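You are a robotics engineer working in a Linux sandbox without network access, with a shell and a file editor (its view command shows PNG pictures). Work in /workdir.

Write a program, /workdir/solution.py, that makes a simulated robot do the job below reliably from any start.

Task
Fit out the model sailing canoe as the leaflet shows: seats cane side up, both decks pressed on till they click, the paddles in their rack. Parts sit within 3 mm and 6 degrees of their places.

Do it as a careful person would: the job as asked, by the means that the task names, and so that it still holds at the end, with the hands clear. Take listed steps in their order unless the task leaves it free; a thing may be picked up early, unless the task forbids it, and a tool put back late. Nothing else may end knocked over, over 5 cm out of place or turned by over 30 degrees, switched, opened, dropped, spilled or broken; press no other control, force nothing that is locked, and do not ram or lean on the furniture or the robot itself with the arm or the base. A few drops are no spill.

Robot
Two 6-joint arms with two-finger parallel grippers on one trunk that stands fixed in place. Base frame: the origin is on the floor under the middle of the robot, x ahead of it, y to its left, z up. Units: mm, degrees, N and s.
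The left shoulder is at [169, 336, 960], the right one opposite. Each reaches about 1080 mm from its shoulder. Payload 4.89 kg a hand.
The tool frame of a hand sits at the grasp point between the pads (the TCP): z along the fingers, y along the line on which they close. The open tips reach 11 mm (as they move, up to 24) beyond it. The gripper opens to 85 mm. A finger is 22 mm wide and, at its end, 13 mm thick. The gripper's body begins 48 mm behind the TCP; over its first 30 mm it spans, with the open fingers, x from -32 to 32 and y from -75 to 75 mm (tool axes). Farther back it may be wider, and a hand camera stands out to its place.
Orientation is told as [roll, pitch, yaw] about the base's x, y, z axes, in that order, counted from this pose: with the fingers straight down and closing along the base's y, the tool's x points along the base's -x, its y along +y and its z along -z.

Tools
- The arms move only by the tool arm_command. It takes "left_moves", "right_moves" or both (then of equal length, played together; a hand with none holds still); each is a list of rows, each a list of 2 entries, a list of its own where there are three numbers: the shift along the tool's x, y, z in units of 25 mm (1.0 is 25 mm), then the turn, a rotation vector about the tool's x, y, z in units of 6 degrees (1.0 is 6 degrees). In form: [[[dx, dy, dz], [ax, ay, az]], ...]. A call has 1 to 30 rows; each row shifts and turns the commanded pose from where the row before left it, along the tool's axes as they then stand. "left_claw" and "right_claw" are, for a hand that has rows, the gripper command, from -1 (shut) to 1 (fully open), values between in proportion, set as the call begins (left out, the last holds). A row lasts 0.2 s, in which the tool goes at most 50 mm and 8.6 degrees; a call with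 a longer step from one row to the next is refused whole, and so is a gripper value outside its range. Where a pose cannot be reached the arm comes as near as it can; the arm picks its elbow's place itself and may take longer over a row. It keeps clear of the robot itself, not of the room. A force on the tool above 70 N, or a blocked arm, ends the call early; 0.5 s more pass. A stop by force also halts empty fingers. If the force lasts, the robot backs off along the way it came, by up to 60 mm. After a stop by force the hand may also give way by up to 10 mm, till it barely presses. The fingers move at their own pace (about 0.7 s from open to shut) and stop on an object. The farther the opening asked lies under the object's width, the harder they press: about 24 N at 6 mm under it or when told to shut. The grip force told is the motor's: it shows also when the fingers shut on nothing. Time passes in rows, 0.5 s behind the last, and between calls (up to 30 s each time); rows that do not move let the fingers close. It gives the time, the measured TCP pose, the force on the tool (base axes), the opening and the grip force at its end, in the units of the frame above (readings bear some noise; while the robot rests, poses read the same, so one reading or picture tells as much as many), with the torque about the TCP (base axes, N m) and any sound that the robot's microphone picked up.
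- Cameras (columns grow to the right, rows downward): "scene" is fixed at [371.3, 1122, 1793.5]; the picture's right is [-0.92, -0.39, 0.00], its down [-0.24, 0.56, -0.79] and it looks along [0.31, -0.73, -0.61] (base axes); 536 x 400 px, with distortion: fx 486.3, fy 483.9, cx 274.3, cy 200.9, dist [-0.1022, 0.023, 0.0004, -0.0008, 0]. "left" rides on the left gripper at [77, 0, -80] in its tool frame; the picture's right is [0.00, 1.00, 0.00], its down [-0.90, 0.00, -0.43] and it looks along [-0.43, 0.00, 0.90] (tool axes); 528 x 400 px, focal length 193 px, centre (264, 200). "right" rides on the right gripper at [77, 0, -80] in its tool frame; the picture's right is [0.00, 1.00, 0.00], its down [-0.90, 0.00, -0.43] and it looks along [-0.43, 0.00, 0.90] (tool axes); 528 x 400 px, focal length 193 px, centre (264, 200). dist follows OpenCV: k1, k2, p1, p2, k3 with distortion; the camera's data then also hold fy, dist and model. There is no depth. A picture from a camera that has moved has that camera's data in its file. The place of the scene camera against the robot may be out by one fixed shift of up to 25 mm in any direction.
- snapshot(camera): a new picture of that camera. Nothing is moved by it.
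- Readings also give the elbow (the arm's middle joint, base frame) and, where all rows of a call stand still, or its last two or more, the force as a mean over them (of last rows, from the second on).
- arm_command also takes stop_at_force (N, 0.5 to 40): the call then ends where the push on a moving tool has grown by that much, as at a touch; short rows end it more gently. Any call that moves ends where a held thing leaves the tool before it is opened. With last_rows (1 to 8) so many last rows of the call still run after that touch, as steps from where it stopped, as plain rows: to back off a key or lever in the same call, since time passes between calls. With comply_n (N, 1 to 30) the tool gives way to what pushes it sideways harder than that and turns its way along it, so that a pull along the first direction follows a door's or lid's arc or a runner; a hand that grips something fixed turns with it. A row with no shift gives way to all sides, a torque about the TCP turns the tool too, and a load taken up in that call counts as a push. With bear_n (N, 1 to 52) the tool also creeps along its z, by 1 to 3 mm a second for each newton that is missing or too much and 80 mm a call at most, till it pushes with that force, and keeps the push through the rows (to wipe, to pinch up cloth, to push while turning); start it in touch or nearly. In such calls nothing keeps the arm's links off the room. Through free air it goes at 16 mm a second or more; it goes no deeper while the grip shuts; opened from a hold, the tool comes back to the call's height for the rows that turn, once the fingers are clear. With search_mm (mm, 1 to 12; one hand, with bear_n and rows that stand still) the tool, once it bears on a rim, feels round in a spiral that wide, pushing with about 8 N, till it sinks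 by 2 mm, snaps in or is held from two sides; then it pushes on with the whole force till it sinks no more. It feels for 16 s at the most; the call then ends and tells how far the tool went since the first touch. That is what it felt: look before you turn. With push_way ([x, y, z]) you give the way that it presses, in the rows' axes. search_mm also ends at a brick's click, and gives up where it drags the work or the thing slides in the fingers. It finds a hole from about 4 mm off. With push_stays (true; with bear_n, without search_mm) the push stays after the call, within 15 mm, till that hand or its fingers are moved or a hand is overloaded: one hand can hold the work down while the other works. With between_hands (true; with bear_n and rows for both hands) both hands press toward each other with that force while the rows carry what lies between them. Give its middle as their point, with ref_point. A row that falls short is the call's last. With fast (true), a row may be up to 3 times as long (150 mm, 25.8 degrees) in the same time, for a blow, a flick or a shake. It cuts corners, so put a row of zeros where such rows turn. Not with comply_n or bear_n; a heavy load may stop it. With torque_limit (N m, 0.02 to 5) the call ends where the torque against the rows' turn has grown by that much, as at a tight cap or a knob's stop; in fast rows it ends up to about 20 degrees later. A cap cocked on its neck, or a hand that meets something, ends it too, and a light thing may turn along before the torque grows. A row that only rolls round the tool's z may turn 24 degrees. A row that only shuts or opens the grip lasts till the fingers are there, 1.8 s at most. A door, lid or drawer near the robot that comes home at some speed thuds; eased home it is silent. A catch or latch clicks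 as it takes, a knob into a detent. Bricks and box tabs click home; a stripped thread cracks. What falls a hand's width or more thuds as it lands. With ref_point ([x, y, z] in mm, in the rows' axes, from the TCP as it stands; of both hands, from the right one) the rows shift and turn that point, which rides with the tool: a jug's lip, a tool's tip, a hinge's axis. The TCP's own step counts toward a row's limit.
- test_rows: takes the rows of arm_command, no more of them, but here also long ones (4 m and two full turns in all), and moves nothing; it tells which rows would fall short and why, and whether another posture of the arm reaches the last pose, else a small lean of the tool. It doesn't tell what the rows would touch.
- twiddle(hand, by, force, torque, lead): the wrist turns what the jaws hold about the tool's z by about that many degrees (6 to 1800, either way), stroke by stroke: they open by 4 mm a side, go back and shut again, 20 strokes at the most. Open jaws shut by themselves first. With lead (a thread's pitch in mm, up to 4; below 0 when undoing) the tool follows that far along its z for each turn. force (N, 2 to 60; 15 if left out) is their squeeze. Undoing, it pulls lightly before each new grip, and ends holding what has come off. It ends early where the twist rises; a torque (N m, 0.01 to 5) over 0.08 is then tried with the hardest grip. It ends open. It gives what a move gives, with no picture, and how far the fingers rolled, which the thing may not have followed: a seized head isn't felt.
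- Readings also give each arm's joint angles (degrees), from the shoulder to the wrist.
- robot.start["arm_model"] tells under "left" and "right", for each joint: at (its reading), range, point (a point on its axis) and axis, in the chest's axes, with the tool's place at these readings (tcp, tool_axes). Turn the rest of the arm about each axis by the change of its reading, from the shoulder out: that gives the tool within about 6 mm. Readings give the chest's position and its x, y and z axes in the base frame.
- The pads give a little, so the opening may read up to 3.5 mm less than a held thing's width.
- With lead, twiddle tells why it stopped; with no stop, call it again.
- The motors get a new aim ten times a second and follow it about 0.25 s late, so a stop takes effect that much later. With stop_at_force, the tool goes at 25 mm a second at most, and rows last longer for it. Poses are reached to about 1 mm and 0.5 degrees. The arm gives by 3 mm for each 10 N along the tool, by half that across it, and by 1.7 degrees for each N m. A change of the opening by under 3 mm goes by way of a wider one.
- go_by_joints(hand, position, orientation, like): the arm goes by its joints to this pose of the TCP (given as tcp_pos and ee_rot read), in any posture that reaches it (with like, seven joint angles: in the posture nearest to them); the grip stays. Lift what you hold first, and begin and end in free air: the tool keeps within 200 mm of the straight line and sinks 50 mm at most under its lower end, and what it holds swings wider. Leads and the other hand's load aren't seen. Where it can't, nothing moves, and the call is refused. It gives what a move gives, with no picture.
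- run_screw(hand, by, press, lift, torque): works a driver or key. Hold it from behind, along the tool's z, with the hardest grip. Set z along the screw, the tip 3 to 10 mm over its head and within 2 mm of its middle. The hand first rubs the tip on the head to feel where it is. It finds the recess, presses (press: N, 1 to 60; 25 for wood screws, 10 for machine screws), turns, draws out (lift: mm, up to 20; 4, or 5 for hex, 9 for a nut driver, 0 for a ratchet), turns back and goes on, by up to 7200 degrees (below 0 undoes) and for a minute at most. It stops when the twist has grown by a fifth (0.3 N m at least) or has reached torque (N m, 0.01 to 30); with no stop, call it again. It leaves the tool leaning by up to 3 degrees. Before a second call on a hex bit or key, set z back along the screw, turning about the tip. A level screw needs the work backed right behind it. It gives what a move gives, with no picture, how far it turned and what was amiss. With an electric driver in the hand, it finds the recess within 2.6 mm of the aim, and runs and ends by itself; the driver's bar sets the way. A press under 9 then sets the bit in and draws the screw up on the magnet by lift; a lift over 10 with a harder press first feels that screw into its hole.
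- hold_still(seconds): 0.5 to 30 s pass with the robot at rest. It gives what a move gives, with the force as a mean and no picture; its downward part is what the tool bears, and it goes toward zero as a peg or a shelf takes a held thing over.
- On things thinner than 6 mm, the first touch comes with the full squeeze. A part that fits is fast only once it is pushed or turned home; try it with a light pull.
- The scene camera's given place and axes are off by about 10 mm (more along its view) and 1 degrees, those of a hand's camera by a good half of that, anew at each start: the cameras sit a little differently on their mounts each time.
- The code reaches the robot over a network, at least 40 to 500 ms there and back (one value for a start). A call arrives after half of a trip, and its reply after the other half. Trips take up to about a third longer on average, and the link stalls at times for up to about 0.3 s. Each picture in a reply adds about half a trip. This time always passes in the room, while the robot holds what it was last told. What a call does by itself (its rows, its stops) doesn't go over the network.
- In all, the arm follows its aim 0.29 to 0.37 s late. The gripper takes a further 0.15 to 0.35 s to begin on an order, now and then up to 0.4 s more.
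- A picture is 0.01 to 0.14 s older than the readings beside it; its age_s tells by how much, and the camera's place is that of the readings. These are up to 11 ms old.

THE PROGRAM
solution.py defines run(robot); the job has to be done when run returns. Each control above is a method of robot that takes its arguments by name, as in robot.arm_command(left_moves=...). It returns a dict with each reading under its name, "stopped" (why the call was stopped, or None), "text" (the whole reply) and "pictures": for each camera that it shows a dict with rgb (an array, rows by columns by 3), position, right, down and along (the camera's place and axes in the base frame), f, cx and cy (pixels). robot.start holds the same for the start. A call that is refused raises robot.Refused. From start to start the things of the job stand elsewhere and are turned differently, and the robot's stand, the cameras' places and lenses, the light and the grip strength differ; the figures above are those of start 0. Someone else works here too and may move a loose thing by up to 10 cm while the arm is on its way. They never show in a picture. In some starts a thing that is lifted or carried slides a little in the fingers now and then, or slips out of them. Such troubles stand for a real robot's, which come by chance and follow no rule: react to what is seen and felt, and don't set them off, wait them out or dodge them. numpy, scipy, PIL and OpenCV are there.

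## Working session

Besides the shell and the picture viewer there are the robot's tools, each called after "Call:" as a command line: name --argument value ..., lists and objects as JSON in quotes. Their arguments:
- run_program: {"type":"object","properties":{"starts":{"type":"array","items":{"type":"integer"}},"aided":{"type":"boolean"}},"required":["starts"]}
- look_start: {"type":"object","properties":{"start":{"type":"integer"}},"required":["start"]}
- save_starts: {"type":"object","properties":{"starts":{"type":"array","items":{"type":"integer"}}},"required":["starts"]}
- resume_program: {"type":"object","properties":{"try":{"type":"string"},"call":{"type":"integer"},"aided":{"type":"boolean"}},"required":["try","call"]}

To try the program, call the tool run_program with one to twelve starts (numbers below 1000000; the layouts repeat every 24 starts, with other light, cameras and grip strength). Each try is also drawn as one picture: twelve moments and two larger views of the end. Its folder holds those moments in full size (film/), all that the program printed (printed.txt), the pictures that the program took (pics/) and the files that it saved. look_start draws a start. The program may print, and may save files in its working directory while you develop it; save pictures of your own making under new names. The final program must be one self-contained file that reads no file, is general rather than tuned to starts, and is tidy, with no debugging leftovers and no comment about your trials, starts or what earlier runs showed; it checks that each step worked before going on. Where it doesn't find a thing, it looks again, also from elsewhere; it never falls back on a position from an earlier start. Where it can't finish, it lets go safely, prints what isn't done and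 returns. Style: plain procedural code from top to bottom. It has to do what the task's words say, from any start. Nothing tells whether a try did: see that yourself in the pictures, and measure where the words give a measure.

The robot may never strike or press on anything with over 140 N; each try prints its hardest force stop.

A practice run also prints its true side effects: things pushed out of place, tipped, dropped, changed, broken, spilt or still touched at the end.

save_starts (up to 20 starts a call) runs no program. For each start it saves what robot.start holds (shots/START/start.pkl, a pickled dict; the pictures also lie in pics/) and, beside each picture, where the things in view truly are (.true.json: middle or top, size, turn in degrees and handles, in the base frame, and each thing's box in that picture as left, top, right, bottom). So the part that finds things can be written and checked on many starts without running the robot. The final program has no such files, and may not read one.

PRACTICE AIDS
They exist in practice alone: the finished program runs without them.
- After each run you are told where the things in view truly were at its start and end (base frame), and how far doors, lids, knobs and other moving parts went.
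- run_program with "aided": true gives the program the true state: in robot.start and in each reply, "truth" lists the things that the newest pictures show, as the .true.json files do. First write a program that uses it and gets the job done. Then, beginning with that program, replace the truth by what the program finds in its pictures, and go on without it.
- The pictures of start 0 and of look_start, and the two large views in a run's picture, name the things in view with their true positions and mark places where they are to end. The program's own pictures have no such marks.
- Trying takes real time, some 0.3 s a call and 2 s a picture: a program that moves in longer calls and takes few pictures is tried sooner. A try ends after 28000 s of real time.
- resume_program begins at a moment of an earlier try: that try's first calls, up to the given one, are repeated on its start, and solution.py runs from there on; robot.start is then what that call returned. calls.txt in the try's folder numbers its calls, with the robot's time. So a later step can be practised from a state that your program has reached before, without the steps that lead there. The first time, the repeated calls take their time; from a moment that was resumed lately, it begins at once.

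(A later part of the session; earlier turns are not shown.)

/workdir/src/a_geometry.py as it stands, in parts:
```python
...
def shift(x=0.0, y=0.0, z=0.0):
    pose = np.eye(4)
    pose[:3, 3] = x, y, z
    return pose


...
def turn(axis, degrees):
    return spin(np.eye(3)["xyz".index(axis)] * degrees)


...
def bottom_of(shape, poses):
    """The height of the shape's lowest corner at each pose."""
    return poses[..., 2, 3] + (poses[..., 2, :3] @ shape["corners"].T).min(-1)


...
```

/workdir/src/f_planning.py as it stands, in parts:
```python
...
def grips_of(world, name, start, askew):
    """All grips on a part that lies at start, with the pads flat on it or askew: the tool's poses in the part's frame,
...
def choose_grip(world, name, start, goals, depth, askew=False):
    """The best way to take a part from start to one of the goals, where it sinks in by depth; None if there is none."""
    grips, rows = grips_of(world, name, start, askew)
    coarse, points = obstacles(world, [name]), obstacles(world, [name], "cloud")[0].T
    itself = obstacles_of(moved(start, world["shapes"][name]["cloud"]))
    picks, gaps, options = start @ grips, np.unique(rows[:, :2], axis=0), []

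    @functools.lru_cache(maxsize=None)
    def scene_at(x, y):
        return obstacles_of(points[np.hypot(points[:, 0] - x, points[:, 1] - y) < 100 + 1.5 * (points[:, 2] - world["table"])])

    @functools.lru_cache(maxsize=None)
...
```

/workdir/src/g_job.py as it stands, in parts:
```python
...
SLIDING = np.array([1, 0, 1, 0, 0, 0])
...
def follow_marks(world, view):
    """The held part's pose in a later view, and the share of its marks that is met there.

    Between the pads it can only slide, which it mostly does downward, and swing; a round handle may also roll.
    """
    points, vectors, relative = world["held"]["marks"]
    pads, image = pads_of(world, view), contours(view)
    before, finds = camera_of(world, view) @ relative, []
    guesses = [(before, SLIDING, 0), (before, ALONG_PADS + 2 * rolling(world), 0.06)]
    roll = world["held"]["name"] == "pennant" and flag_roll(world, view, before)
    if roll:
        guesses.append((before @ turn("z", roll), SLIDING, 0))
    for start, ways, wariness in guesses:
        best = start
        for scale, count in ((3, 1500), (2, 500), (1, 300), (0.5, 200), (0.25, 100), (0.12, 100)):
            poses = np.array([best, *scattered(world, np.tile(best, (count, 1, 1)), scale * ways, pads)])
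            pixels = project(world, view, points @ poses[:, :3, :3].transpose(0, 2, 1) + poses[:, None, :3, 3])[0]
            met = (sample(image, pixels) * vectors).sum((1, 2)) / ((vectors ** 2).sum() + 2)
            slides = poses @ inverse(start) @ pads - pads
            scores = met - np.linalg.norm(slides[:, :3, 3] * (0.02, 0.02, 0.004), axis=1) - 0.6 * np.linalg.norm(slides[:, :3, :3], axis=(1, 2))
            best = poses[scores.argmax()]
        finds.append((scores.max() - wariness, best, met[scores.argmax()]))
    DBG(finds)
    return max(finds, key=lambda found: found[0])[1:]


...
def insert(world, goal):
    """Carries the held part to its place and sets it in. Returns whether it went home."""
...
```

```bash
cd /workdir && cat dev/roll3.py dev/r138.py dev/lib.py dev/x_drop.py dev/replay.py; cat src/a_geometry.py
```

```text
from replay import *
import lib
lib.DBG=lambda f:print('      ',[(round(x[0],2),round(x[2],2)) for x in f])
ims=[]
def step(w,v,sp,tag):
    lib.look=lambda w,h:v
    n='pennant';H0=w['held']['pose']
    w['poses'][n]=v['tool']@H0
    r=measure_grip(w,sp)
    print(tag,difference(inverse(H0)@w['held']['pose'],np.eye(4)),r is not None)
    ims.append(label(draw(w,v,{n:w['poses'][n]},3,(120,264,190)),tag))
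for d,ks in (('026_start117',(131,132)),('028_start125',(184,185)),('028_start131',(130,131))):
    w=rv('/workdir/runs/'+d,ks[0])[0]
    for k in ks: step(w,rv('/workdir/runs/'+d,k)[1],CARRIED,'%s %d'%(d[-3:],k))
d='/workdir/runs/033_start139';w=load(d+'/w0.pkl')
for n in PLACES:
    if n!='pennant': w['poses'][n]=w['poses']['hull']@PLACES[n][0];w['fitted'].append(n);w['put in'].add(n)
n='pennant'
vs=[pic(d,k,w,16) for k in (442,444)]
P=find_near(w,n,w['poses'][n],vs)[0]
v=pic(d,446,w,18);P=w['poses'][n]=fit_edges(w,n,P,vs+[v],SLIGHTLY,reaches=(3,2,2))[0]
v=pic(d,450,w,5.5)
w['held']=dict(name=n,hand='right',pose=inverse(v['tool'])@P,width=6)
note_marks(w,v)
for k,sp in ((454,JUST_TAKEN),(457,CARRIED),(460,CARRIED),(470,CARRIED),(472,CARRIED),(482,CARRIED)): step(w,pic(d,k,w,5.5),sp,k)
cv2.imwrite('/tmp/a.png',tile(ims,4))
from replay import *
d='/workdir/runs/033_start138';w=load(d+'/w0.pkl')
for n in PLACES:
    if n!='pennant': w['poses'][n]=w['poses']['hull']@PLACES[n][0];w['fitted'].append(n);w['put in'].add(n)
sh=w['shapes']['pennant']
def lie(x,y,yaw,side,roll=0):
    st=turn('x',90*side)@turn('z',roll)@shift(*-sh['middle'])
    return shift(x,y,w['table']-bottom_of(sh,st))@turn('z',yaw)@st
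for guess,ks,gap in (((858,-70),(589,591,594),14),((858,-70),(612,615,617),14),((880,-70),(626,628,630),0),((880,-70),(672,674,676),0),((900,-70),(685,687,689),0),((858,10),(708,714,716),10),((858,10),(745,748,750),0)):
    P=lie(*guess,180,1);w['poses']['pennant']=w['fallen']['pennant']=P
    vs=[pic(d,k,w,gap) for k in ks]
    f=find_near(w,'pennant',P,vs)
    if not convincing(f,1.4): f=max(f,find(w,'pennant',vs),key=merit)
    P=w['poses']['pennant']=f[0]
    p=plan_fitting(w,'pennant',P)
    s='None'
    if p:
        T=rising(P@p['grip'],HOVER)
        r=route(w,p['hand'],T,p['opening'])
        s='%s %.1f z%.0f pick %s route %s room %.0f %.0f'%(p['hand'],p['cost'],p['grip'][2,3],np.round(state_of(w,p['hand'],P@p['grip'])),r and len(r),arm_room(w,p['hand'],T[None],obstacles(w))[0],hand_room(T,p['opening'],obstacles(w)))
    q=plan_shifting(w,'pennant')
    print(ks,moved(P,sh['middle']).round(1),'top',P[:3,2],'flag',P[:3,0],'pole z',moved(P,[(0,0,0),(0,0,75)])[:,2]-w['table'],np.round(f[1:],2),s,'| shift',q and (q['hand'],round(q['cost'],1),moved(q['goal'],sh['middle']).round(),q['goal'][:3,2].round(1)))
import glob,pickle,sys,time,os
for _f in sorted(glob.glob('/workdir/src/[a-y]_*.py')): exec(compile(open(_f).read(),_f,'exec'))
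np.set_printoptions(precision=2,suppress=True,linewidth=200)
def rpyT(p,r):
    T=np.eye(4);T[:3,:3]=Rotation.from_euler('xyz',r,degrees=True).as_matrix()@np.diag([-1.,1,-1]);T[:3,3]=p;return T
def loadv(f,world=None):
    d=pickle.load(open(f,'rb'));p=d['pic'];r=d['r'];h=d['h']
    told=np.eye(4);told[:3,:3]=Rotation.from_matrix(np.stack([p['right'],p['down'],p['along']],1)).as_matrix();told[:3,3]=p['position']
    v=dict(hand=h,rgb=np.float32(p['rgb']),told=told,tool=rpyT(r[h+'_tcp_pos'],r[h+'_ee_rot']),gap=r[h+'_finger_gap'],f=p['f'],centre=np.array([p['cx']-.5,p['cy']-.5]),name=f,truth=d.get('truth'))
    v['paints']=paint_maps(v['rgb']);v['free']=clear_of_hand(v,world['mount'][h] if world else np.eye(4))
    return v
def draw(world,v,things,sc=2,crop=None,match=None):
    im=cv2.resize(np.uint8(v['rgb'])[...,::-1],None,fx=sc,fy=sc,interpolation=cv2.INTER_CUBIC)
    im=np.ascontiguousarray(im);allp=[]
    for n,T in things.items():
        e,o=visible_edges(world,v,n,T)
        px=project(world,v,moved(T,e[:,:3]))[0];allp.append(project(world,v,moved(T,world['shapes'][n]['corners']))[0])
        for (x,y),oo in zip((px+.5)*sc-.5,o): cv2.circle(im,(int(x*16),int(y*16)),10 if sc>2 else 4,(255,0,255) if oo else (255,255,0),-1,cv2.LINE_AA,4)
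    if crop:
        c=(np.vstack(allp).min(0)+np.vstack(allp).max(0))/2 if isinstance(crop,int) else crop[1:]
        r=crop if isinstance(crop,int) else crop[0]
        im=cv2.getRectSubPix(im,(int(r*sc),int(r*sc)),(float(round(c[0]*sc)+.5),float(round(c[1]*sc)+.5)))
    return im
def tile(ims,cols):
    h=max(i.shape[0] for i in ims)+4;w=max(i.shape[1] for i in ims)+4
    W=np.zeros((h*((len(ims)+cols-1)//cols),w*cols,3),np.uint8)
    for k,i in enumerate(ims): W[h*(k//cols):h*(k//cols)+i.shape[0],w*(k%cols):w*(k%cols)+i.shape[1]]=i
    return W
def label(im,t): cv2.putText(im,str(t),(3,14),0,0.5,(0,255,255),1);return im
def truth(s): return pickle.load(open('/workdir/data/%d/truth.pk'%s,'rb'))
def edge_report(recs,shape,groups=None):
    """recs: (edges, outline, offset, weight, lever in the model's frame). Prints how each edge should move."""
    e,o,off,w,lv=[np.concatenate([r[i] for r in recs]) for i in range(5)]
    ids=e[:,14].astype(int) if groups is None else groups(e)
    for k in np.unique(ids):
      for oo in (True,False):
        m=(ids==k)&(w>0.06)&(o==oo)
        if m.sum()<25: continue
        d=np.zeros(3)
        for sc in (1,.7,.5,.5):
            W=w[m]/(1+((off[m]-lv[m]@d)/sc)**2);A=lv[m].T*W
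            d=np.linalg.solve(A@lv[m]+np.eye(3)*W.sum()*0.003,A@off[m])
        r=off[m]-lv[m]@d
        print(k,'out' if oo else 'cre','at',e[m,:3].mean(0).round(1),'n',m.sum(),'frac %.2f'%(m.sum()/((ids==k)&(o==oo)).sum()),'move',d,'bias %.2f mad %.2f w %.2f'%(np.median(off[m]),np.median(np.abs(r)),w[m].mean()))
TN={'short seat':'short seat','long seat':'long seat','yoke':'carrying yoke','mast thwart':'mast thwart','floor board':'floor board','bow deck':'bow deck','stern deck':'stern deck','rest':'parts rest','block':'parts block','leaflet':'canoe leaflet','hull':'canoe hull'}
def true_poses(s):
    T=truth(s);P={}
    for n,k in TN.items():
        if k not in T: continue
        t=T[k];c=t['centre'];y=t['yaw']
        if n=='hull': P[n]=shift(c[0]-24,c[1],740)
        elif n in('rest','block'): P[n]=shift(c[0],c[1],740)@turn('z',y)
        elif n=='leaflet': P[n]=shift(c[0],c[1],740)@turn('z',y+90)
        elif 'deck' in n: P[n]=shift(c[0],c[1],c[2]-12)@turn('z',y+180*('stern' in n))@shift(-2)
        elif n=='floor board': P[n]=shift(*c)@turn('z',y)
        else: P[n]=shift(*c)@turn('z',y+90)
    if 'block' in P:
        for n,T_ in IN_BLOCK.items(): P[n]=P['block']@T_
    return P
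_SH=None
def shapes():
    global _SH
    if _SH is None:
        key=hash_src=open('/workdir/src/a_geometry.py').read()+open('/workdir/src/b_models.py').read()
        try:
            k,_SH=pickle.load(open('/tmp/shapes.pkl','rb'));assert k==key
        except Exception:
            _SH=build_shapes();pickle.dump((key,_SH),open('/tmp/shapes.pkl','wb'))
    return _SH
def calworld(s):
    T,m=pickle.load(open('/workdir/dev/cal.pkl','rb'))[s]
    return dict(shapes=shapes(),poses={'hull':T},mount=m,random=np.random.default_rng(0),table=T[2,3],held=None,fitted=[],missed=[],fallen={},**{'put in':set()})
def views(s,w,pat='s??'): return [loadv(f,w) for f in sorted(glob.glob('/workdir/data/%d/%s.pkl'%(s,pat)))]
def symdiff(n,A,B):
    c=[np.eye(4)]
    if n in PLANKS or n in('rest','block') or 'paddle' in n: c.append(turn('z',180))
    return min((apart(A@k,B) for k in c),key=lambda a:a[1])
def rv(run,k):
    """view k of a run, with its world"""
    d=pickle.load(open(glob.glob('/workdir/runs/%03d_*/v%03d.pkl'%(run,k))[0] if isinstance(run,int) else '%s/v%03d.pkl'%(run,k),'rb'));v=d['view'];w=d['world']
    w.update(shapes=shapes(),random=np.random.default_rng(0));w.setdefault('fallen',{});w.setdefault('missed',[])
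    v['rgb']=np.float32(v['rgb']);v['paints']=paint_maps(v['rgb']);v['free']=clear_of_hand(v,w['mount'][v['hand']])
    return w,v


# ================= practice only: lets parts fall on the way, to exercise the recovery
_H = {"armed": None, "done": set(), "truth": {}, "P": 0.6}
class _Proxy:
    def __init__(s, r): s._r = r
    def __getattr__(s, k): return getattr(s._r, k)
    def snapshot(s, **k):
        r = s._r.snapshot(**k)
        ts = r.get("truth") or []
        for n in {t["name"] for t in ts}: _H["truth"][n] = [(t["centre"], t["yaw"], t["tilt"]) for t in ts if t["name"] == n]
        return r
_D["truth"] = lambda n: _H["truth"].get({"yoke": "carrying yoke"}.get(n, "paddle" if "paddle" in n else n))
_run0, _insert0, _follow0 = run, insert, follow
def run(robot):
    _H["R"] = np.random.default_rng(int(robot.start["pictures"]["scene"]["rgb"].sum()) % 100000)
    _run0(_Proxy(robot))
    _log("END", _H["truth"])
def insert(world, goal):
    n = world["held"]["name"]
    if n not in _H["done"] and _H["R"].random() < _H["P"]: _H["armed"] = n
    _H["done"].add(n)
    return _insert0(world, goal)
def follow(world, hand, poses, gap=None, **options):
    h = world["held"]
    if not (h and h["hand"] == hand and _H["armed"] == h["name"] and len(poses) > 6): return _follow0(world, hand, poses, gap, **options)
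    _H["armed"], R = None, _H["R"]
    k = int(np.clip(R.uniform(0.25, 1.05) * len(poses), 1, len(poses)))
    if not _follow0(world, hand, poses[:k]): return False
    tool = world["commanded"][hand]; t = tool @ shift(z=20) @ turn("y", R.normal() * 14) @ shift(z=-20)
    if np.isfinite(strain(world, hand, t[None])[0]) and hand_room(t, h["width"], obstacles(world, [h["name"]]), load_of(world, hand)) > 6: glide(world, hand, t)
    _log("** HARNESS drops", h["name"], "at", moved(tool_of(world, hand) @ h["pose"], world["shapes"][h["name"]]["middle"]), "hull", world["poses"]["hull"][:2, 3])
    command(world, hand, [STILL] * 5, min(h["width"] + 5, 85))
    glide(world, hand, shift(z=25) @ world["commanded"][hand])
    command(world, hand, [STILL] * 5, 0)
    return False
def _loc(w, r, b, n):
    if n in w["fallen"]: _log("** located", n, bool(r), n in w["poses"] and (moved(w["poses"][n], w["shapes"][n]["middle"]), w["poses"][n][2, :3].round(2).tolist()), "truth", _D["truth"](n))
_wrap("locate", _loc)
from lib import *
import json
def pic(d,k,w,gap=30):
    f=glob.glob(d+'/pics/%03d_*.json'%k)[0];j=json.load(open(f));h='left' if 'left' in f else 'right'
    told=np.eye(4);told[:3,:3]=Rotation.from_matrix(np.stack([j['right'],j['down'],j['along']],1)).as_matrix();told[:3,3]=j['position']
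    v=dict(hand=h,rgb=np.float32(cv2.imread(f[:-4]+'png')[...,::-1]),told=told,tool=told@inverse(CAMERA),gap=gap,f=j['f'],centre=np.array([j['cx']-.5,j['cy']-.5]),id=k)
    v['paints']=paint_maps(v['rgb']);v['free']=clear_of_hand(v,w['mount'][h]);return v
def ids(d): return sorted(int(os.path.basename(f)[:3]) for f in glob.glob(d+'/pics/*.json') if '/000_' not in f)
def put(w,hand,T,gap):
    w.setdefault('reading',{})
    w['reading'][hand+'_tcp_pos']=T[:3,3];w['reading'][hand+'_ee_rot']=Rotation.from_matrix((T@FINGERS_DOWN)[:3,:3]).as_euler('xyz',degrees=True);w['reading'][hand+'_finger_gap']=gap
def start_world(d):
    global look,travel
    w={"chest":np.array([0,0,960.]),"table":TABLE_HEIGHT,"random":np.random.default_rng(0),"shapes":shapes(),"mount":{h:np.eye(4) for h in SIDES},"poses":{},"held":None,"doubted":np.eye(4),"missed":[],"fallen":{},"put in":set(),"fitted":[]}
    I=ids(d);vs=[pic(d,k,w,85) for k in I[:8]]
    import lib
    it=iter(I[8:16]);L,T=lib.look,lib.travel
    lib.look=lambda w,h:pic(d,next(it),w,85);lib.travel=lambda *a,**k:True
    find_hull(w,vs);find_things(w,vs)
    lib.look,lib.travel=L,T
    for h in SIDES: put(w,h,parking(h),30)
    return w
def save(w,f): pickle.dump({k:x for k,x in w.items() if k!='shapes'},open(f,'wb'))
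def load(f): return dict(pickle.load(open(f,'rb')),shapes=shapes())
if __name__=='__main__':
    d='/workdir/runs/%03d_start%s'%(int(sys.argv[1]),sys.argv[2]);w=start_world(d);save(w,d+'/w0.pkl')
    for n,P in w['poses'].items(): print(n,P[:3,3],round(heading(P)))
    print([difference(m,np.eye(4)) for m in w['mount'].values()])
"""Fits out the model sailing canoe, in the order of its leaflet.

Every thing on the table has a small model made of convex solids. The hand cameras find each
model by its colours and then fit its edges; a planner picks grips and paths that the arms can
reach and that touch nothing. Lengths are in mm, angles in degrees, poses are 4 x 4 matrices.
"""
import functools
import itertools
import re

import cv2
import numpy as np
from scipy.spatial import ConvexHull, cKDTree
from scipy.spatial.transform import Rotation


# ---------------------------------------------------------------- poses

def shift(x=0.0, y=0.0, z=0.0):
    pose = np.eye(4)
    pose[:3, 3] = x, y, z
    return pose


def spin(vector):
    pose = np.eye(4)
    pose[:3, :3] = Rotation.from_rotvec(np.radians(vector)).as_matrix()
    return pose


def turn(axis, degrees):
    return spin(np.eye(3)["xyz".index(axis)] * degrees)


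def inverse(pose):
    return np.linalg.inv(pose)


def moved(pose, points):
    return np.asarray(points, float) @ pose[:3, :3].T + pose[:3, 3]


def rotation_vector(matrix):
    return Rotation.from_matrix(matrix[:3, :3]).as_rotvec(degrees=True)


def nudged(pose, step):
    """The pose shifted by step[:3] and turned about its own origin by step[3:], in base axes."""
    result = spin(step[3:]) @ pose
    result[:3, 3] = pose[:3, 3] + step[:3]
    return result


def difference(pose, other):
    """The step that takes other to pose."""
    return np.r_[pose[:3, 3] - other[:3, 3], rotation_vector(pose[:3, :3] @ other[:3, :3].T)]


def apart(pose, other):
    """Distance and angle between two poses."""
    step = difference(pose, other)
    return np.linalg.norm(step[:3]), np.linalg.norm(step[3:])


def heading(pose):
    return np.degrees(np.arctan2(pose[1, 0], pose[0, 0]))


def unit(vectors):
    return vectors / np.maximum(np.linalg.norm(vectors, axis=-1, keepdims=True), 1e-9)


def frame_of(origin, y, z):
    pose = shift(*origin)
    pose[:3, :3] = np.c_[np.cross(y, z), y, z]
    return pose


def levelled(pose, point):
    """The pose tipped about one of its points till that axis of it which is most nearly upright is quite so."""
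    axis = pose[:3, np.abs(pose[2, :3]).argmax()]
    way = np.cross(axis, (0, 0, np.sign(axis[2])))
    tip = unit(way) * np.degrees(np.arcsin(np.linalg.norm(way)))
    return nudged(pose @ shift(*point), np.r_[0, 0, 0, tip]) @ inverse(shift(*point))


# ---------------------------------------------------------------- models

def box(xs, ys, zs):
    return np.array(list(itertools.product(xs, ys, zs)), float)


def prism(outline, zs):
    return np.array([(x, y, z) for x, y in outline for z in zs], float)


def circle(x, y, radius, sides=16):
    angles = (np.arange(sides) + 0.5) * 2 * np.pi / sides
    return np.c_[x + radius * np.cos(angles), y + radius * np.sin(angles)]


def rectangle(x0, x1, y0, y1):
    return np.array([(x0, y0), (x1, y0), (x1, y1), (x0, y1)], float)


def spaced(start, end, step):
    count = max(1, int(round(np.linalg.norm(end - start) / step)))
    return start + (np.arange(count)[:, None] + 0.5) / count * (end - start)


def thinned(points, cell):
    return points[np.unique((points / cell).round(), axis=0, return_index=True)[1]]


def line(points, z, paint, closed=True, rim=False):
    """Edges of a level patch whose paint lies left of the points; a rim counts only as an outline."""
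    points = np.c_[points, np.full(len(points), z)]
    ends = np.roll(points, -1, 0) if closed else points[1:]
    up = np.array([0.0, 0.0, 1.0])
    return [(a, b, up, unit(np.cross(b - a, up)) if rim else up, paint, "round" if rim else "patch")
            for a, b in zip(points, ends)]


def model(solids, lines=(), rough=(), step=3.0, bevel=0.0, sunk=-np.inf):
    """Samples faces and edges of convex solids, given as (corners, paint).

    Rough solids give no edges; faces below the height sunk mostly stand in a hole and give no colour.
    """
    planes, faces, edges, frame = [], [], list(lines), []
    for number, (corners, paint) in enumerate([*solids, *rough]):
        hull = ConvexHull(corners)
        planes.append(np.unique(hull.equations.round(6), axis=0))
        for index, triangle in enumerate(hull.simplices):
            a, b, c = corners[triangle]
            normal = hull.equations[index, :3]
            area = np.linalg.norm(np.cross(b - a, c - a)) / 2
            count = int(np.ceil(area / step ** 2))
            mix = (0.3 + np.outer(np.arange(count), [0.754878, 0.569840])) % 1
            mix = np.where(mix.sum(1, keepdims=True) > 1, 1 - mix, mix)
            faces += [(*point, *normal, area / count, PAINTS.index(paint)) for point in a + mix @ [b - a, c - a]]
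            for side, neighbour in enumerate(hull.neighbors[index]):
                other = hull.equations[neighbour, :3]
                if neighbour > index and normal @ other < 0.9999:
                    start, end = corners[np.delete(triangle, side)]
                    if np.cross(end - start, normal) @ other < 0:
                        start, end = end, start
                    frame += [start, end, *spaced(start, end, step)]
                    if number < len(solids):
                        edges.append((start, end, normal, other, paint, "sharp" if normal @ other < 0.7 else "round"))
    samples = np.array([(*point, *unit(end - start), *left, *right, PAINTS.index(paint), EDGE_KINDS.index(kind), number)
                        for number, (start, end, left, right, paint, kind) in enumerate(edges)
                        for point in spaced(start, end, 0.7 * step)]).reshape(-1, 15)
    faces, frame, pieces = np.array(faces), np.array(frame), [corners for corners, _ in [*solids, *rough]]
    shape = {"planes": np.vstack(planes), "firsts": np.cumsum([0] + [len(p) for p in planes[:-1]]),
             "corners": np.vstack(pieces), "bevel": bevel, "paints": [PAINTS.index(paint) for _, paint in [*solids, *rough]],
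             "solids": np.split(np.arange(sum(map(len, pieces))), np.cumsum([len(p) for p in pieces[:-1]]))}
    faces = faces[depth_in(shape, faces[:, :3] + 0.2 * faces[:, 3:6]) < 0]
    over, left, right = (depth_in(shape, samples[:, :3] + 0.3 * (a * samples[:, 6:9] + b * samples[:, 9:12])) > 0.1
                         for a, b in ((1, 1), (1, -1), (-1, 1)))
    drawn = samples[:, 14] < len(lines)
    shape["edges"] = samples[drawn | ~(over | left | right) | over & (left != right)]
    shape["faces"] = faces[(faces[:, 7] > 0) & (faces[:, 2] > sunk)]
    cloud = np.vstack([frame, faces[:, :3]])
    shape["cloud"], shape["coarse cloud"] = thinned(cloud, 0.6 * step), thinned(cloud, 5.0)
    shape["middle"] = (cloud.min(0) + cloud.max(0)) / 2
    shape["radius"] = np.linalg.norm(cloud - shape["middle"], axis=1).max()
    pick_samples(shape)
    return shape


def pick_samples(shape, count=110):
    """A few faces, evenly by area, and a few edges: enough to score a pose by colour."""
    area = np.cumsum(shape["faces"][:, 6])
    shape["few faces"] = shape["faces"][np.searchsorted(area, (np.arange(count) + 0.5) / count * area[-1])]
    edges = shape["edges"][shape["edges"][:, 13] < 2]
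    edges = edges[~hidden_by(shape, np.eye(4), np.array([0, 0, -9000.0]), halo_of(edges))]
    shape["few edges"] = edges[np.linspace(0, len(edges) - 1, count).astype(int)]


def halo_of(edges):
    """Points a little outside the edges."""
    return edges[:, :3] + 3.5 * unit(edges[:, 6:9] + edges[:, 9:12])


def depth_in(shape, points):
    """How deep each point lies in the shape; negative outside it."""
    heights = points @ shape["planes"][:, :3].T + shape["planes"][:, 3]
    return -np.maximum.reduceat(heights, shape["firsts"], axis=1).min(1)


def bottom_of(shape, poses):
    """The height of the shape's lowest corner at each pose."""
    return poses[..., 2, 3] + (poses[..., 2, :3] @ shape["corners"].T).min(-1)


def hidden_by(shape, pose, eye, points):
    """Which points the shape hides from the eye."""
    back = inverse(pose)
    points, eye = moved(back, points), moved(back, eye)
    near = np.linalg.norm(np.cross(unit(points - eye), shape["middle"] - eye), axis=1) < shape["radius"]
    normals, offsets = shape["planes"][:, :3], shape["planes"][:, 3] + 0.25
    at_point, at_eye = points[near] @ normals.T + offsets, normals @ eye + offsets
    crossing = at_point / np.where(np.abs(at_point - at_eye) < 1e-9, 1e-9, at_point - at_eye)
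    enter = np.where(at_point > 0, np.where(at_eye > 0, 2.0, crossing), 0.0)
    leave = np.where((at_eye > 0) & (at_point <= 0), crossing, 1.0)
    hidden = np.zeros(len(points), bool)
    hidden[near] = (np.maximum.reduceat(enter, shape["firsts"], axis=1)
                    < np.minimum.reduceat(leave, shape["firsts"], axis=1)).any(1)
    return hidden
```

```bash
cd /workdir && export OMP_NUM_THREADS=1 OPENBLAS_NUM_THREADS=1 && python3 - <<'E'
import sys
sys.path.insert(0,'dev'); from ed import sub
sub('f_planning.py',('''    grips, rows = grips_of(world, name, start, askew)
    coarse, points''','''    start = shift(z=max(world["table"] - bottom_of(world["shapes"][name], start), 0)) @ start
    grips, rows = grips_of(world, name, start, askew)
    coarse, points'''))
sub('g_job.py',('''        guesses.append((before @ turn("z", roll), SLIDING, 0))''','''        guesses.append((before @ turn("z", roll), SLIDING, -0.15))'''))
E
cd dev && (python3 r138.py; python3 roll3.py)
```

```text
(589, 591, 594) [856.3 -67.5 743. ] top [0.01 1.   0.01] flag [-1.    0.01  0.  ] pole z [2.17 2.58] [0.7  0.82] left 3.2 z72 pick [872. -33. 768. -24.   0. -91.] route 33 room 178 26 | shift ('right', np.float64(2.0), array([858.,  10., 744.]), array([ 0., -1.,  0.]))
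(612, 615, 617) [857.  -71.4 742.7] top [-0.01  1.    0.  ] flag [-1.   -0.01 -0.01] pole z [2.17 2.22] [0.7 0.8] left 3.2 z72 pick [872. -36. 768. -24.  -0. -90.] route 35 room 177 29 | shift ('right', np.float64(1.5), array([858., -70., 744.]), array([0., 1., 0.]))
(626, 628, 630) [881.  -74.2 743. ] top [-0.06  1.   -0.01] flag [-1.   -0.06 -0.  ] pole z [2.73 2.04] [0.64 0.8 ] left 3.8 z72 pick [894. -38. 768. -24.  -1. -87.] route 36 room 176 29 | shift ('right', np.float64(2.4), array([858.,  10., 744.]), array([0., 1., 0.]))
(672, 674, 676) [877.6 -75.4 742.7] top [-0.43  0.9  -0.  ] flag [-0.9  -0.43  0.  ] pole z [2.04 1.96] [0.74 0.78] left 3.0 z72 pick [877. -37. 767. -22. -10. -65.] route 37 room 40 20 | shift ('left', np.float64(2.0), array([858.,  10., 744.]), array([0., 1., 0.]))
(685, 687, 689) [899.4 -70.4 742.8] top [-0.43  0.9   0.  ] flag [-0.9  -0.43 -0.  ] pole z [2.11 2.33] [0.71 0.85] None | shift ('left', np.float64(2.8), array([858.,  10., 744.]), array([0., 1., 0.]))
(708, 714, 716) [858.3   9.2 741.7] top [-0.02  1.   -0.  ] flag [-1.   -0.02 -0.  ] pole z [1.16 1.1 ] [0.69 0.85] left 3.0 z72 pick [873.  45. 767. -24.  -1. -89.] route 36 room 176 16 | shift ('left', np.float64(1.5), array([858.,  10., 744.]), array([0., 1., 0.]))
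(745, 748, 750) [857.8   8.9 742.4] top [-0.02  1.    0.  ] flag [-1.   -0.02 -0.  ] pole z [1.73 1.88] [0.73 0.81] left 3.0 z72 pick [873.  44. 767. -24.  -1. -89.] route 37 room 177 15 | shift ('left', np.float64(1.5), array([858.,  10., 744.]), array([0., 1., 0.]))
       [(np.float64(0.4), np.float32(0.4)), (np.float64(0.34), np.float32(0.4)), (np.float64(0.59), np.float32(0.45))]
117 131 [ -0.12   0.58   1.05  -0.21   0.15 -12.23] True
       [(np.float64(0.77), np.float32(0.77)), (np.float64(0.71), np.float32(0.77))]
117 132 [ 0.25 -0.38 -0.6   0.01 -0.07 -0.03] True
       [(np.float64(0.37), np.float32(0.37)), (np.float64(0.37), np.float32(0.59)), (np.float64(0.68), np.float32(0.53))]
125 184 [ 0.05 -0.93 -0.09 -0.12  0.11 -9.22] True
       [(np.float64(0.76), np.float32(0.76)), (np.float64(0.7), np.float32(0.76))]
125 185 [ 0.18  0.29 -0.41 -0.01 -0.04 -0.2 ] True
       [(np.float64(0.37), np.float32(0.38)), (np.float64(0.32), np.float32(0.39)), (np.float64(0.56), np.float32(0.41))]
131 130 [  0.55   0.64   1.07   0.1    0.12 -21.55] True
       [(np.float64(0.84), np.float32(0.84)), (np.float64(0.78), np.float32(0.84))]
131 131 [-0.02 -0.14  0.1  -0.01  0.02 -0.03] True
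       [(np.float64(0.8), np.float32(0.8)), (np.float64(0.74), np.float32(0.8))]
454 [-0.15  0.57  0.04  0.25  0.04  0.06] True
       [(np.float64(0.66), np.float32(0.67)), (np.float64(0.6), np.float32(0.67)), (np.float64(0.75), np.float32(0.6))]
457 [  0.11   0.14   0.32   0.04  -0.03 -21.49] True
       [(np.float64(0.86), np.float32(0.86)), (np.float64(0.8), np.float32(0.86))]
460 [-0.03  0.11  0.02  0.03  0.01 -0.34] True
       [(np.float64(0.85), np.float32(0.85)), (np.float64(0.79), np.float32(0.85))]
470 [-0.14  0.07  0.02  0.01  0.06 -0.37] True
       [(np.float64(0.75), np.float32(0.75)), (np.float64(0.69), np.float32(0.75))]
472 [-0.07  0.05  0.02  0.    0.03 -0.18] True
       [(np.float64(0.75), np.float32(0.75)), (np.float64(0.69), np.float32(0.75))]
482 [-0.11  0.04  0.02  0.    0.05 -0.27] True
```

```bash
cd /workdir && cat src/e_finding.py
```

```text
# ---------------------------------------------------------------- finding things

CAMERA = shift(77, 0, -80) @ turn("y", -25.5) @ turn("z", 90)
LEVEL = np.array([6, 6, 0.5, 0.3, 0.3, 6])
ANY_WAY = np.array([4, 4, 4, 9, 9, 7])
UPRIGHT = np.array([1.5, 1.5, 1, 3, 3, 4])
HULL_SPREAD = np.array([10, 10, 1, 0.02, 0.02, 3])
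SLID_ON_TABLE = np.array([3, 3, 0.03, 0.005, 0.005, 0.5])
KIT_SPREAD = 520.0


def look(world, hand):
    """A new picture from a hand's camera, with all that is needed to measure in it."""
    picture = world["robot"].snapshot(camera=hand)["pictures"][hand]
    told = shift(*picture["position"])
    told[:3, :3] = Rotation.from_matrix(np.c_[picture["right"], picture["down"], picture["along"]]).as_matrix()
    view = {"hand": hand, "rgb": np.float32(picture["rgb"]), "told": told, "tool": tool_of(world, hand),
            "gap": gap_of(world, hand), "f": picture["f"], "centre": np.array([picture["cx"], picture["cy"]]) - 0.5}
    view["paints"], view["free"] = paint_maps(view["rgb"]), clear_of_hand(view, world["mount"][hand])
    if world["held"]:
        world["poses"][world["held"]["name"]] = tool_of(world, world["held"]["hand"]) @ world["held"]["pose"]
    return view


def overview(world, yaw=0):
    """Pictures of the whole table from above."""
    views = [look(world, hand) for hand, side in SIDES.items() for x, y in ((730, 420), (880, 420), (880, 140), (730, 140))
             if travel(world, hand, poses_of([x, y * side, 1030, 0, -12, yaw * side])[0])]
    return views or [look(world, hand) for hand in SIDES]


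def cheapest(options, further_cost):
    """Of options (cost, choice), the choice whose cost is least with its further cost added, and that cost."""
    best, least = None, np.inf
    for cost, choice in sorted(options, key=lambda option: option[0]):
        if cost >= least:
            break
        cost += further_cost(choice)
        if cost < least:
            best, least = choice, cost
    return best, least


def viewpoint(world, name, views):
    """A hand and a pose for it from which a thing is well seen, from another side than in the views."""
    shape, scene = world["shapes"][name], obstacles(world)
    middle, points = moved(world["poses"][name], shape["middle"]), moved(world["poses"][name], shape["few faces"][::5, :3])
    earlier = [unit(middle - camera_of(world, view)[:3, 3]) for view in views]
    options = []
    for hand, side in SIDES.items():
        away = unit(middle[:2] - (60, 420 * side))
        yaw, lean, farther = np.array(list(itertools.product(range(0, 360, 30), (0, 16, 32), (1, 1.3, 1.7)))).T
        poses = poses_of(np.c_[np.zeros((len(yaw), 3)), lean * away[1], -lean * away[0], yaw])
        rays = poses[:, :3, :3] @ unit(np.array([-0.35, 0, 1]))
        poses[:, :3, 3] = middle - rays * farther[:, None] * (125 + 0.8 * shape["radius"]) - poses[:, :3, :3] @ CAMERA[:3, 3]
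        tool = tool_of(world, hand)
        costs = (strain(world, hand, poses) / 2 + 2 * (farther - 1) + 8 * (rays[:, 2] + 0.85) ** 2
                 + np.linalg.norm(poses[:, :3, 3] - tool[:3, 3], axis=1) / 1000 + (1 - poses[:, :3, 0] @ tool[:3, 0]) / 8
                 + sum(12 * np.maximum(rays @ ray - 0.75, 0) for ray in earlier))
        roomy = open_room(world, hand, poses, gap_of(world, hand), scene) > SAFE_ROOM
        options += [(cost, (hand, pose)) for cost, pose in zip(costs[roomy], poses[roomy])]

    def hindrance(choice):
        hand, pose = choice
        if hand_room(pose, gap_of(world, hand), scene, room=SAFE_ROOM) < SAFE_ROOM - 1:
            return np.inf
        eye = (pose @ CAMERA)[:3, 3]
        return 4 * np.any([hidden_by(world["shapes"][other], place, eye, points)
                           for other, place in world["poses"].items() if other != name], axis=0).mean()

    return cheapest(options, hindrance)[0]


def close_views(world, name, count=2):
    views = []
    for _ in range(count):
        choice = viewpoint(world, name, views)
        if choice and travel(world, *choice):
            views.append(look(world, choice[0]))
    return views


def spread_of(world, name):
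    if name in PLANKS or name in world["fallen"]:
        return ANY_WAY
    return UPRIGHT if name in IN_BLOCK else 2 * LEVEL if name == "leaflet" else LEVEL


def stances_of(world, name):
    """Ways in which a thing may lie over the table, before it is turned about the upright."""
    if name in IN_BLOCK:
        return np.array([shift(z=3) @ turn("x", angle) for angle in (-90, 90)])
    return np.array([shift(z=z) for z in ((4, 4, 4, 12, 20) if name in PLANKS else (0,))])


def convincing(found, least=0.95):
    return merit(found) > least and min(found[1:]) > 0.2


def beyond_doubt(name, found):
    """The flat parts look so much alike that only a very good fit rules out a piece of another one."""
    return convincing(found, 1.3 if name in PLANKS + DECKS else 0.95)


def evidence_for(world, name, views):
    """Colour evidence in which the things that this one may lie on or stand in count as its background."""
    behind = ["rest", "block"] if name in PLACES else []
    if name in world["fallen"]:
        behind += ["hull", *world["fitted"]]
    elif name in PLACES and over_hull(world, name):
        behind = ["hull", *world["fitted"]]
    return [colour_evidence(world, name, view, behind) for view in views]


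def over_hull(world, name):
    poses = world["poses"]
    return name in poses and (np.abs(moved(inverse(poses["hull"]), poses[name][:3, 3])[:2] - (20, 0)) < (75, 200)).all()


def look_alikes(world, name):
    """Moves, in a thing's own axes, after which it would look much the same: so a search may have stopped short of them."""
    radius, turns = world["shapes"][name]["radius"], [turn("z", angle) for angle in range(0, 360, 12)]
    if name in IN_BLOCK and name in world["fallen"]:
        ends = np.eye(4), shift(z=2 * world["shapes"][name]["middle"][2]) @ turn("x", 180)
        return np.array([end @ shift(z=share * radius) @ one for end in ends for share in np.linspace(-0.5, 0.5, 21) for one in turns])
    return np.array(turns + [shift(share * radius) for share in np.linspace(-0.5, 0.5, 21)])


def find_near(world, name, pose, views):
    """Searches the views for a thing close to a pose. It is taken to have stayed there, and a plank to lie level,
    unless another pose fits the pictures clearly better."""
    evidence, spread, shape = evidence_for(world, name, views), spread_of(world, name), world["shapes"][name]
    found = refined(world, name, pose, views, evidence, spread / 2)
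    for _ in range(3):
        seeds = np.vstack([scattered(world, np.tile(pose, (60, 1, 1)), spread), pose @ look_alikes(world, name)])
        other = search(world, name, seeds, views, evidence, spread, keep=(5, 3))
        if merit(other) < merit(found) + (0.15 if name in IN_BLOCK else 0.04):
            break
        found, pose = other, other[0]
    if name in PLANKS and name in world["fallen"]:
        found = max(found, *(refined(world, name, found[0] @ turn("x", roll), views, evidence, spread) for roll in (-40, -20, 20, 40, 90)), key=merit)
    if spread is ANY_WAY:
        seeds = np.array([shift(z=z) @ levelled(found[0], shape["middle"]) for z in (-3, 0, 3)])
        level = search(world, name, seeds, views, evidence, [2, 2, 3, 0.2, 0.2, 3], keep=(1, 1))
        likely = name == "yoke" or name in PLANKS and abs(bottom_of(shape, level[0]) - world["table"]) < 1.5
        if merit(level) > merit(found) - (0.2 if likely else 0.06):
            found = level
    return found


def find(world, name, views):
    """Searches the views for a thing anywhere on the stretch of table where the kit is laid out."""
    evidence = evidence_for(world, name, views)
    seeds = seeds_on_paint(world, name, stances_of(world, name), views, evidence)
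    if name in world["fallen"]:
        seeds = np.vstack([seeds[np.linalg.norm(seeds[:, :2, 3] - world["fallen"][name][:2, 3], axis=1) < 300],
                           seeds_in_space(world, name, views, evidence)])
    elif name == "leaflet":
        seeds = seeds[seeds[:, 0, 0] > 0.6]
    elif name != "hull":
        seeds = seeds[np.abs(seeds[:, 1, 3] - world["poses"]["hull"][1, 3]) < KIT_SPREAD]
    return find_near(world, name, search(world, name, seeds, views, evidence, spread_of(world, name))[0], views)


def find_tall_parts(world, views):
    """The tall parts stand in the block; they also tell which way round it is."""
    names = [name for name in IN_BLOCK if name not in world["poses"] and name not in world["fallen"]]
    evidence = evidence_for(world, "block", views)
    blocks = [world["poses"]["block"] @ turn("z", angle) for angle in (0, 180)]
    scores = np.array([colour_scores(world, name, blocks @ IN_BLOCK[name], views, evidence) for name in names]).reshape(-1, 2)
    way = scores.sum(0).argmax()
    world["poses"]["block"] = blocks[way]
    world["poses"].update({name: blocks[way] @ IN_BLOCK[name] for name, score in zip(names, scores[:, way]) if score > 0})


def socket_darkness(world, name, views):
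    """How much darker the middle of a deck's knob is than its rim, as a logarithm."""
    ring = moved(world["poses"][name], prism(np.vstack([circle(0, 0, 1.0, 8), circle(0, 0, 5.0, 8)]), [24]))
    ratios = []
    for view in views:
        if in_sight(world, view, ring, [name]).all():
            light = sample(view["rgb"], project(world, view, ring)[0]).sum(1)
            ratios.append(np.log(np.median(light[8:]) / (light[:8].mean() + 1)))
    return float(np.mean(ratios)) if ratios else 0.0


def tell_decks_apart(world, views):
    """The stern deck is the one with a socket in its knob. Returns whether the two had been mixed up."""
    poses = world["poses"]
    mixed = (all(name in poses and name in loose_things(world) for name in DECKS)
             and socket_darkness(world, "bow deck", views) > socket_darkness(world, "stern deck", views) + 0.25)
    if mixed:
        poses["bow deck"], poses["stern deck"] = poses["stern deck"], poses["bow deck"]
    return mixed


def cane_shown(world, name, pose, views):
    """1 if the top of a seat at that pose is speckled like cane, -1 if it is plain, 0 if no view shows it."""
    spots, values = moved(pose, box(range(-18, 19), range(-6, 7), [4])), []
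    for view in views:
        seen = in_sight(world, view, spots, [name])
        if seen.mean() > 0.4 and unit(camera_of(world, view)[:3, 3] - pose[:3, 3]) @ pose[:3, 2] > 0.45:
            light = np.log(view["rgb"].sum(2) + 10)
            values.append(np.median(np.abs(sample(light - cv2.GaussianBlur(light, (0, 0), 2), project(world, view, spots[seen])[0]))))
    return np.sign(max(values) - 0.022) if values else 0


def right_side_up(world, name, pose, views):
    """A plank fits the pictures as well when it is turned over: a seat's top is its cane side, another's the upper one.

    If it stands on edge and shows neither, its top is taken to face the way that it did when it left the fingers.
    """
    likely = (0, 0, 0.25) + 0.05 * world["fallen"].get(name, pose)[:3, 2]
    return max((pose, pose @ turn("x", 180)), key=lambda side: side[:3, 2] @ likely + (name in SEATS and cane_shown(world, name, side, views)))


def loose_things(world):
    return [name for name in world["shapes"] if name not in ("hull", *world["fitted"], world["held"] and world["held"]["name"])]


def find_things(world, views):
    """Keeps the loose things that the views clearly show where they were, and searches for all others."""
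    poses, doubtful = world["poses"], {}
    for name in set(world["fallen"]) & set(loose_things(world)):
        poses.pop(name, None)
    at_hull = {name: poses[name] for name in loose_things(world) if over_hull(world, name)}
    for name in [name for name in loose_things(world) if name in poses]:
        found = find_near(world, name, poses[name], views)
        if beyond_doubt(name, found):
            poses[name] = found[0]
        else:
            doubtful[name] = [found]
            del poses[name]
    for name in ["leaflet", "rest", "block", *PLANKS[:3], *DECKS, *PLANKS[3:]]:
        if name not in poses and name not in world["fallen"]:
            found = max([*doubtful.get(name, []), find(world, name, views)], key=merit)
            if convincing(found) or name not in PLACES and found[2] > 0.25:
                poses[name] = found[0]
        if name == "block" and name in poses:
            find_tall_parts(world, views)
    # What is in the hull is hard to make out from afar; a close look will tell.
    poses.update({name: pose for name, pose in at_hull.items() if name not in poses})
    if "rest" in poses:
        poses["rest"] = find_near(world, "rest", poses["rest"], views)[0]
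    tell_decks_apart(world, views)


def find_fallen(world, name, views):
    """Searches for a part that has left the fingers, in the views and in closer ones of where that happened."""
    world["poses"][name] = world["fallen"][name]
    views = close_views(world, name, 3) + views
    del world["poses"][name]
    found = find(world, name, views)
    if convincing(found, 0.8):
        world["poses"][name] = found[0]


def calibrate(world, hull, views):
    """Learns, by close looks at the hull from all sides, how the cameras really sit. Returns whether that worked."""
    hull = world["poses"]["hull"] = fit_edges(world, "hull", hull, views, HULL_SPREAD, reaches=(12, 9, 6, 4, 3), calibrate=True)[0]
    close = [look(world, hand) for hand, side in reversed(SIDES.items())
             for y, z, lean, yaw in ((120, 150, 0, 80), (100, 165, -25, 0), (130, 165, -20, -85), (110, 150, 0, -175))
             if travel(world, hand, poses_of([hull[0, 3] - 15, hull[1, 3] + y * side, world["table"] + z, 0, lean, yaw * side])[0])]
    # Pictures from one side can't tell a shift of the hull from one of the cameras; those from the other sides can.
    steps = box(range(-24, 25, 2), range(-24, 25, 2), [0])
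    on_mount = {view["hand"]: steps @ camera_of(world, view)[:3, :3] for view in views}
    scores = np.zeros(len(steps))
    for view, evidence in zip(close, evidence_for(world, "hull", close)):
        poses = np.tile(hull, (len(steps), 1, 1))
        poses[:, :3, 3] += steps - on_mount[view["hand"]] @ camera_of(world, view)[:3, :3].T
        scores += colour_scores(world, "hull", poses, [view], [evidence])
    for hand in on_mount:
        world["mount"][hand] = world["mount"][hand] @ shift(*on_mount[hand][scores.argmax()])
    hull, met = fit_edges(world, "hull", shift(*steps[scores.argmax()]) @ hull, views + close, HULL_SPREAD, calibrate=True)
    if met < 0.65:
        world["poses"], world["mount"] = {}, {hand: np.eye(4) for hand in SIDES}
        return False
    world["poses"]["hull"], world["table"] = hull, hull[2, 3]
    return True


def move_hull(world, hull):
    """Notes a new pose of the hull, and takes along what is fitted in it."""
    poses = world["poses"]
    poses.update({name: hull @ inverse(poses["hull"]) @ poses[name] for name in world["fitted"]}, hull=hull)


def find_hull(world, views):
    """Finds the hull, unless it still is where it was. Returns whether it is found."""
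    poses, bare = world["poses"], {**world, "poses": {}}
    if "hull" in poses and fit_edges(world, "hull", poses["hull"], views, HULL_SPREAD / 100, reaches=(2,))[1] > 0.7:
        return True
    hull, met, colour = find(bare, "hull", views)
    if met < 0.25 or colour < 0.2:
        return False
    hull = shift(*hull[:2, 3], world["table"]) @ turn("z", heading(hull))
    if "hull" not in poses:
        return calibrate(world, hull, views)
    move_hull(world, fit_edges(bare, "hull", hull, views, SLID_ON_TABLE)[0])
    return True


def survey(world):
    """Looks over the table, if need be from other sides too, till the hull and every part are found."""
    for yaw in (0, 40, -40):
        views = overview(world, yaw)
        if find_hull(world, views):
            find_things(world, views)
            for name in [name for name in world["fallen"] if name not in world["poses"]]:
                find_fallen(world, name, views)
            if all(name in world["poses"] for name in PLACES):
                break


def goals_of(world, name):
    return [world["poses"]["hull"] @ PLACES[name][0] @ turn("z", angle) for angle in ((0, 180) if name in PLANKS + PADDLES else (0,))]


def nearest_goal(world, name):
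    return min(goals_of(world, name), key=lambda goal: apart(goal, world["poses"][name])[1])


def leaning(name, pose, angles):
    """What tips a tall part, which stands in its place at that pose, about the middle of its hole."""
    hole = pose @ shift(z=PLACES[name][1] / 2)
    return hole @ spin([*angles, 0]) @ inverse(hole)


def in_place(world, name, pose):
    """Whether a part was felt to go home and, at that pose, sits in its place; tall parts may lean in their holes."""
    most_angle = 4.0 if name in PLANKS else 5.0
    steps = [difference(pose, goal) for goal in goals_of(world, name)] if name in world["put in"] else []
    return any(np.hypot(*step[:2]) < 2.5 and -3 < step[2] < 2.2 and np.linalg.norm(step[3:]) < most_angle for step in steps)


def find_seated(world, name, views):
    """Fits a part to the views in the few ways in which it can be off once it has been put in its place."""
    goal, evidence = nearest_goal(world, name), evidence_for(world, name, views)
    spread = [0.03, 1, 2, 0.05, 3, 1.5] if name in PLANKS else [0.1, 0.1, 1, 3, 3, 4]
    leans = ((0, 0), (0, 2.8), (0, -2.8), (2.8, 0), (-2.8, 0)) if name in IN_BLOCK else ((0, 0),)
    return max((refined(world, name, leaning(name, goal, angles) @ goal, views, evidence, spread, goal @ shift(z=PLACES[name][1] / 2))
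                for angles in leans), key=merit)


def locate(world, name):
    """Looks closely at a part; if it isn't where it was, searches the table for it. Returns the pictures that show it."""
    for attempt in range(3):
        if attempt or name not in world["poses"]:
            survey(world)
        if name not in world["poses"]:
            break
        fallen = name in world["fallen"]
        views = close_views(world, name, 2 + (attempt > 0 or fallen or name in PLANKS and name not in world["put in"]))
        if not views:
            continue
        found = find_seated(world, name, views) if name in world["put in"] else None
        if not (found and convincing(found, 0.8) and in_place(world, name, found[0])):
            found = find_near(world, name, world["poses"][name], views)
            if fallen and not convincing(found, 1.4):
                found = max(found, find(world, name, views), key=merit)
            if not (beyond_doubt(name, found) or (attempt or fallen) and convincing(found, 0.95 - 0.1 * fallen * attempt)):
                continue
        world["poses"][name] = right_side_up(world, name, found[0], views) if name in PLANKS else found[0]
        if not (name in DECKS and tell_decks_apart(world, views)):
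            return views
    return []
```

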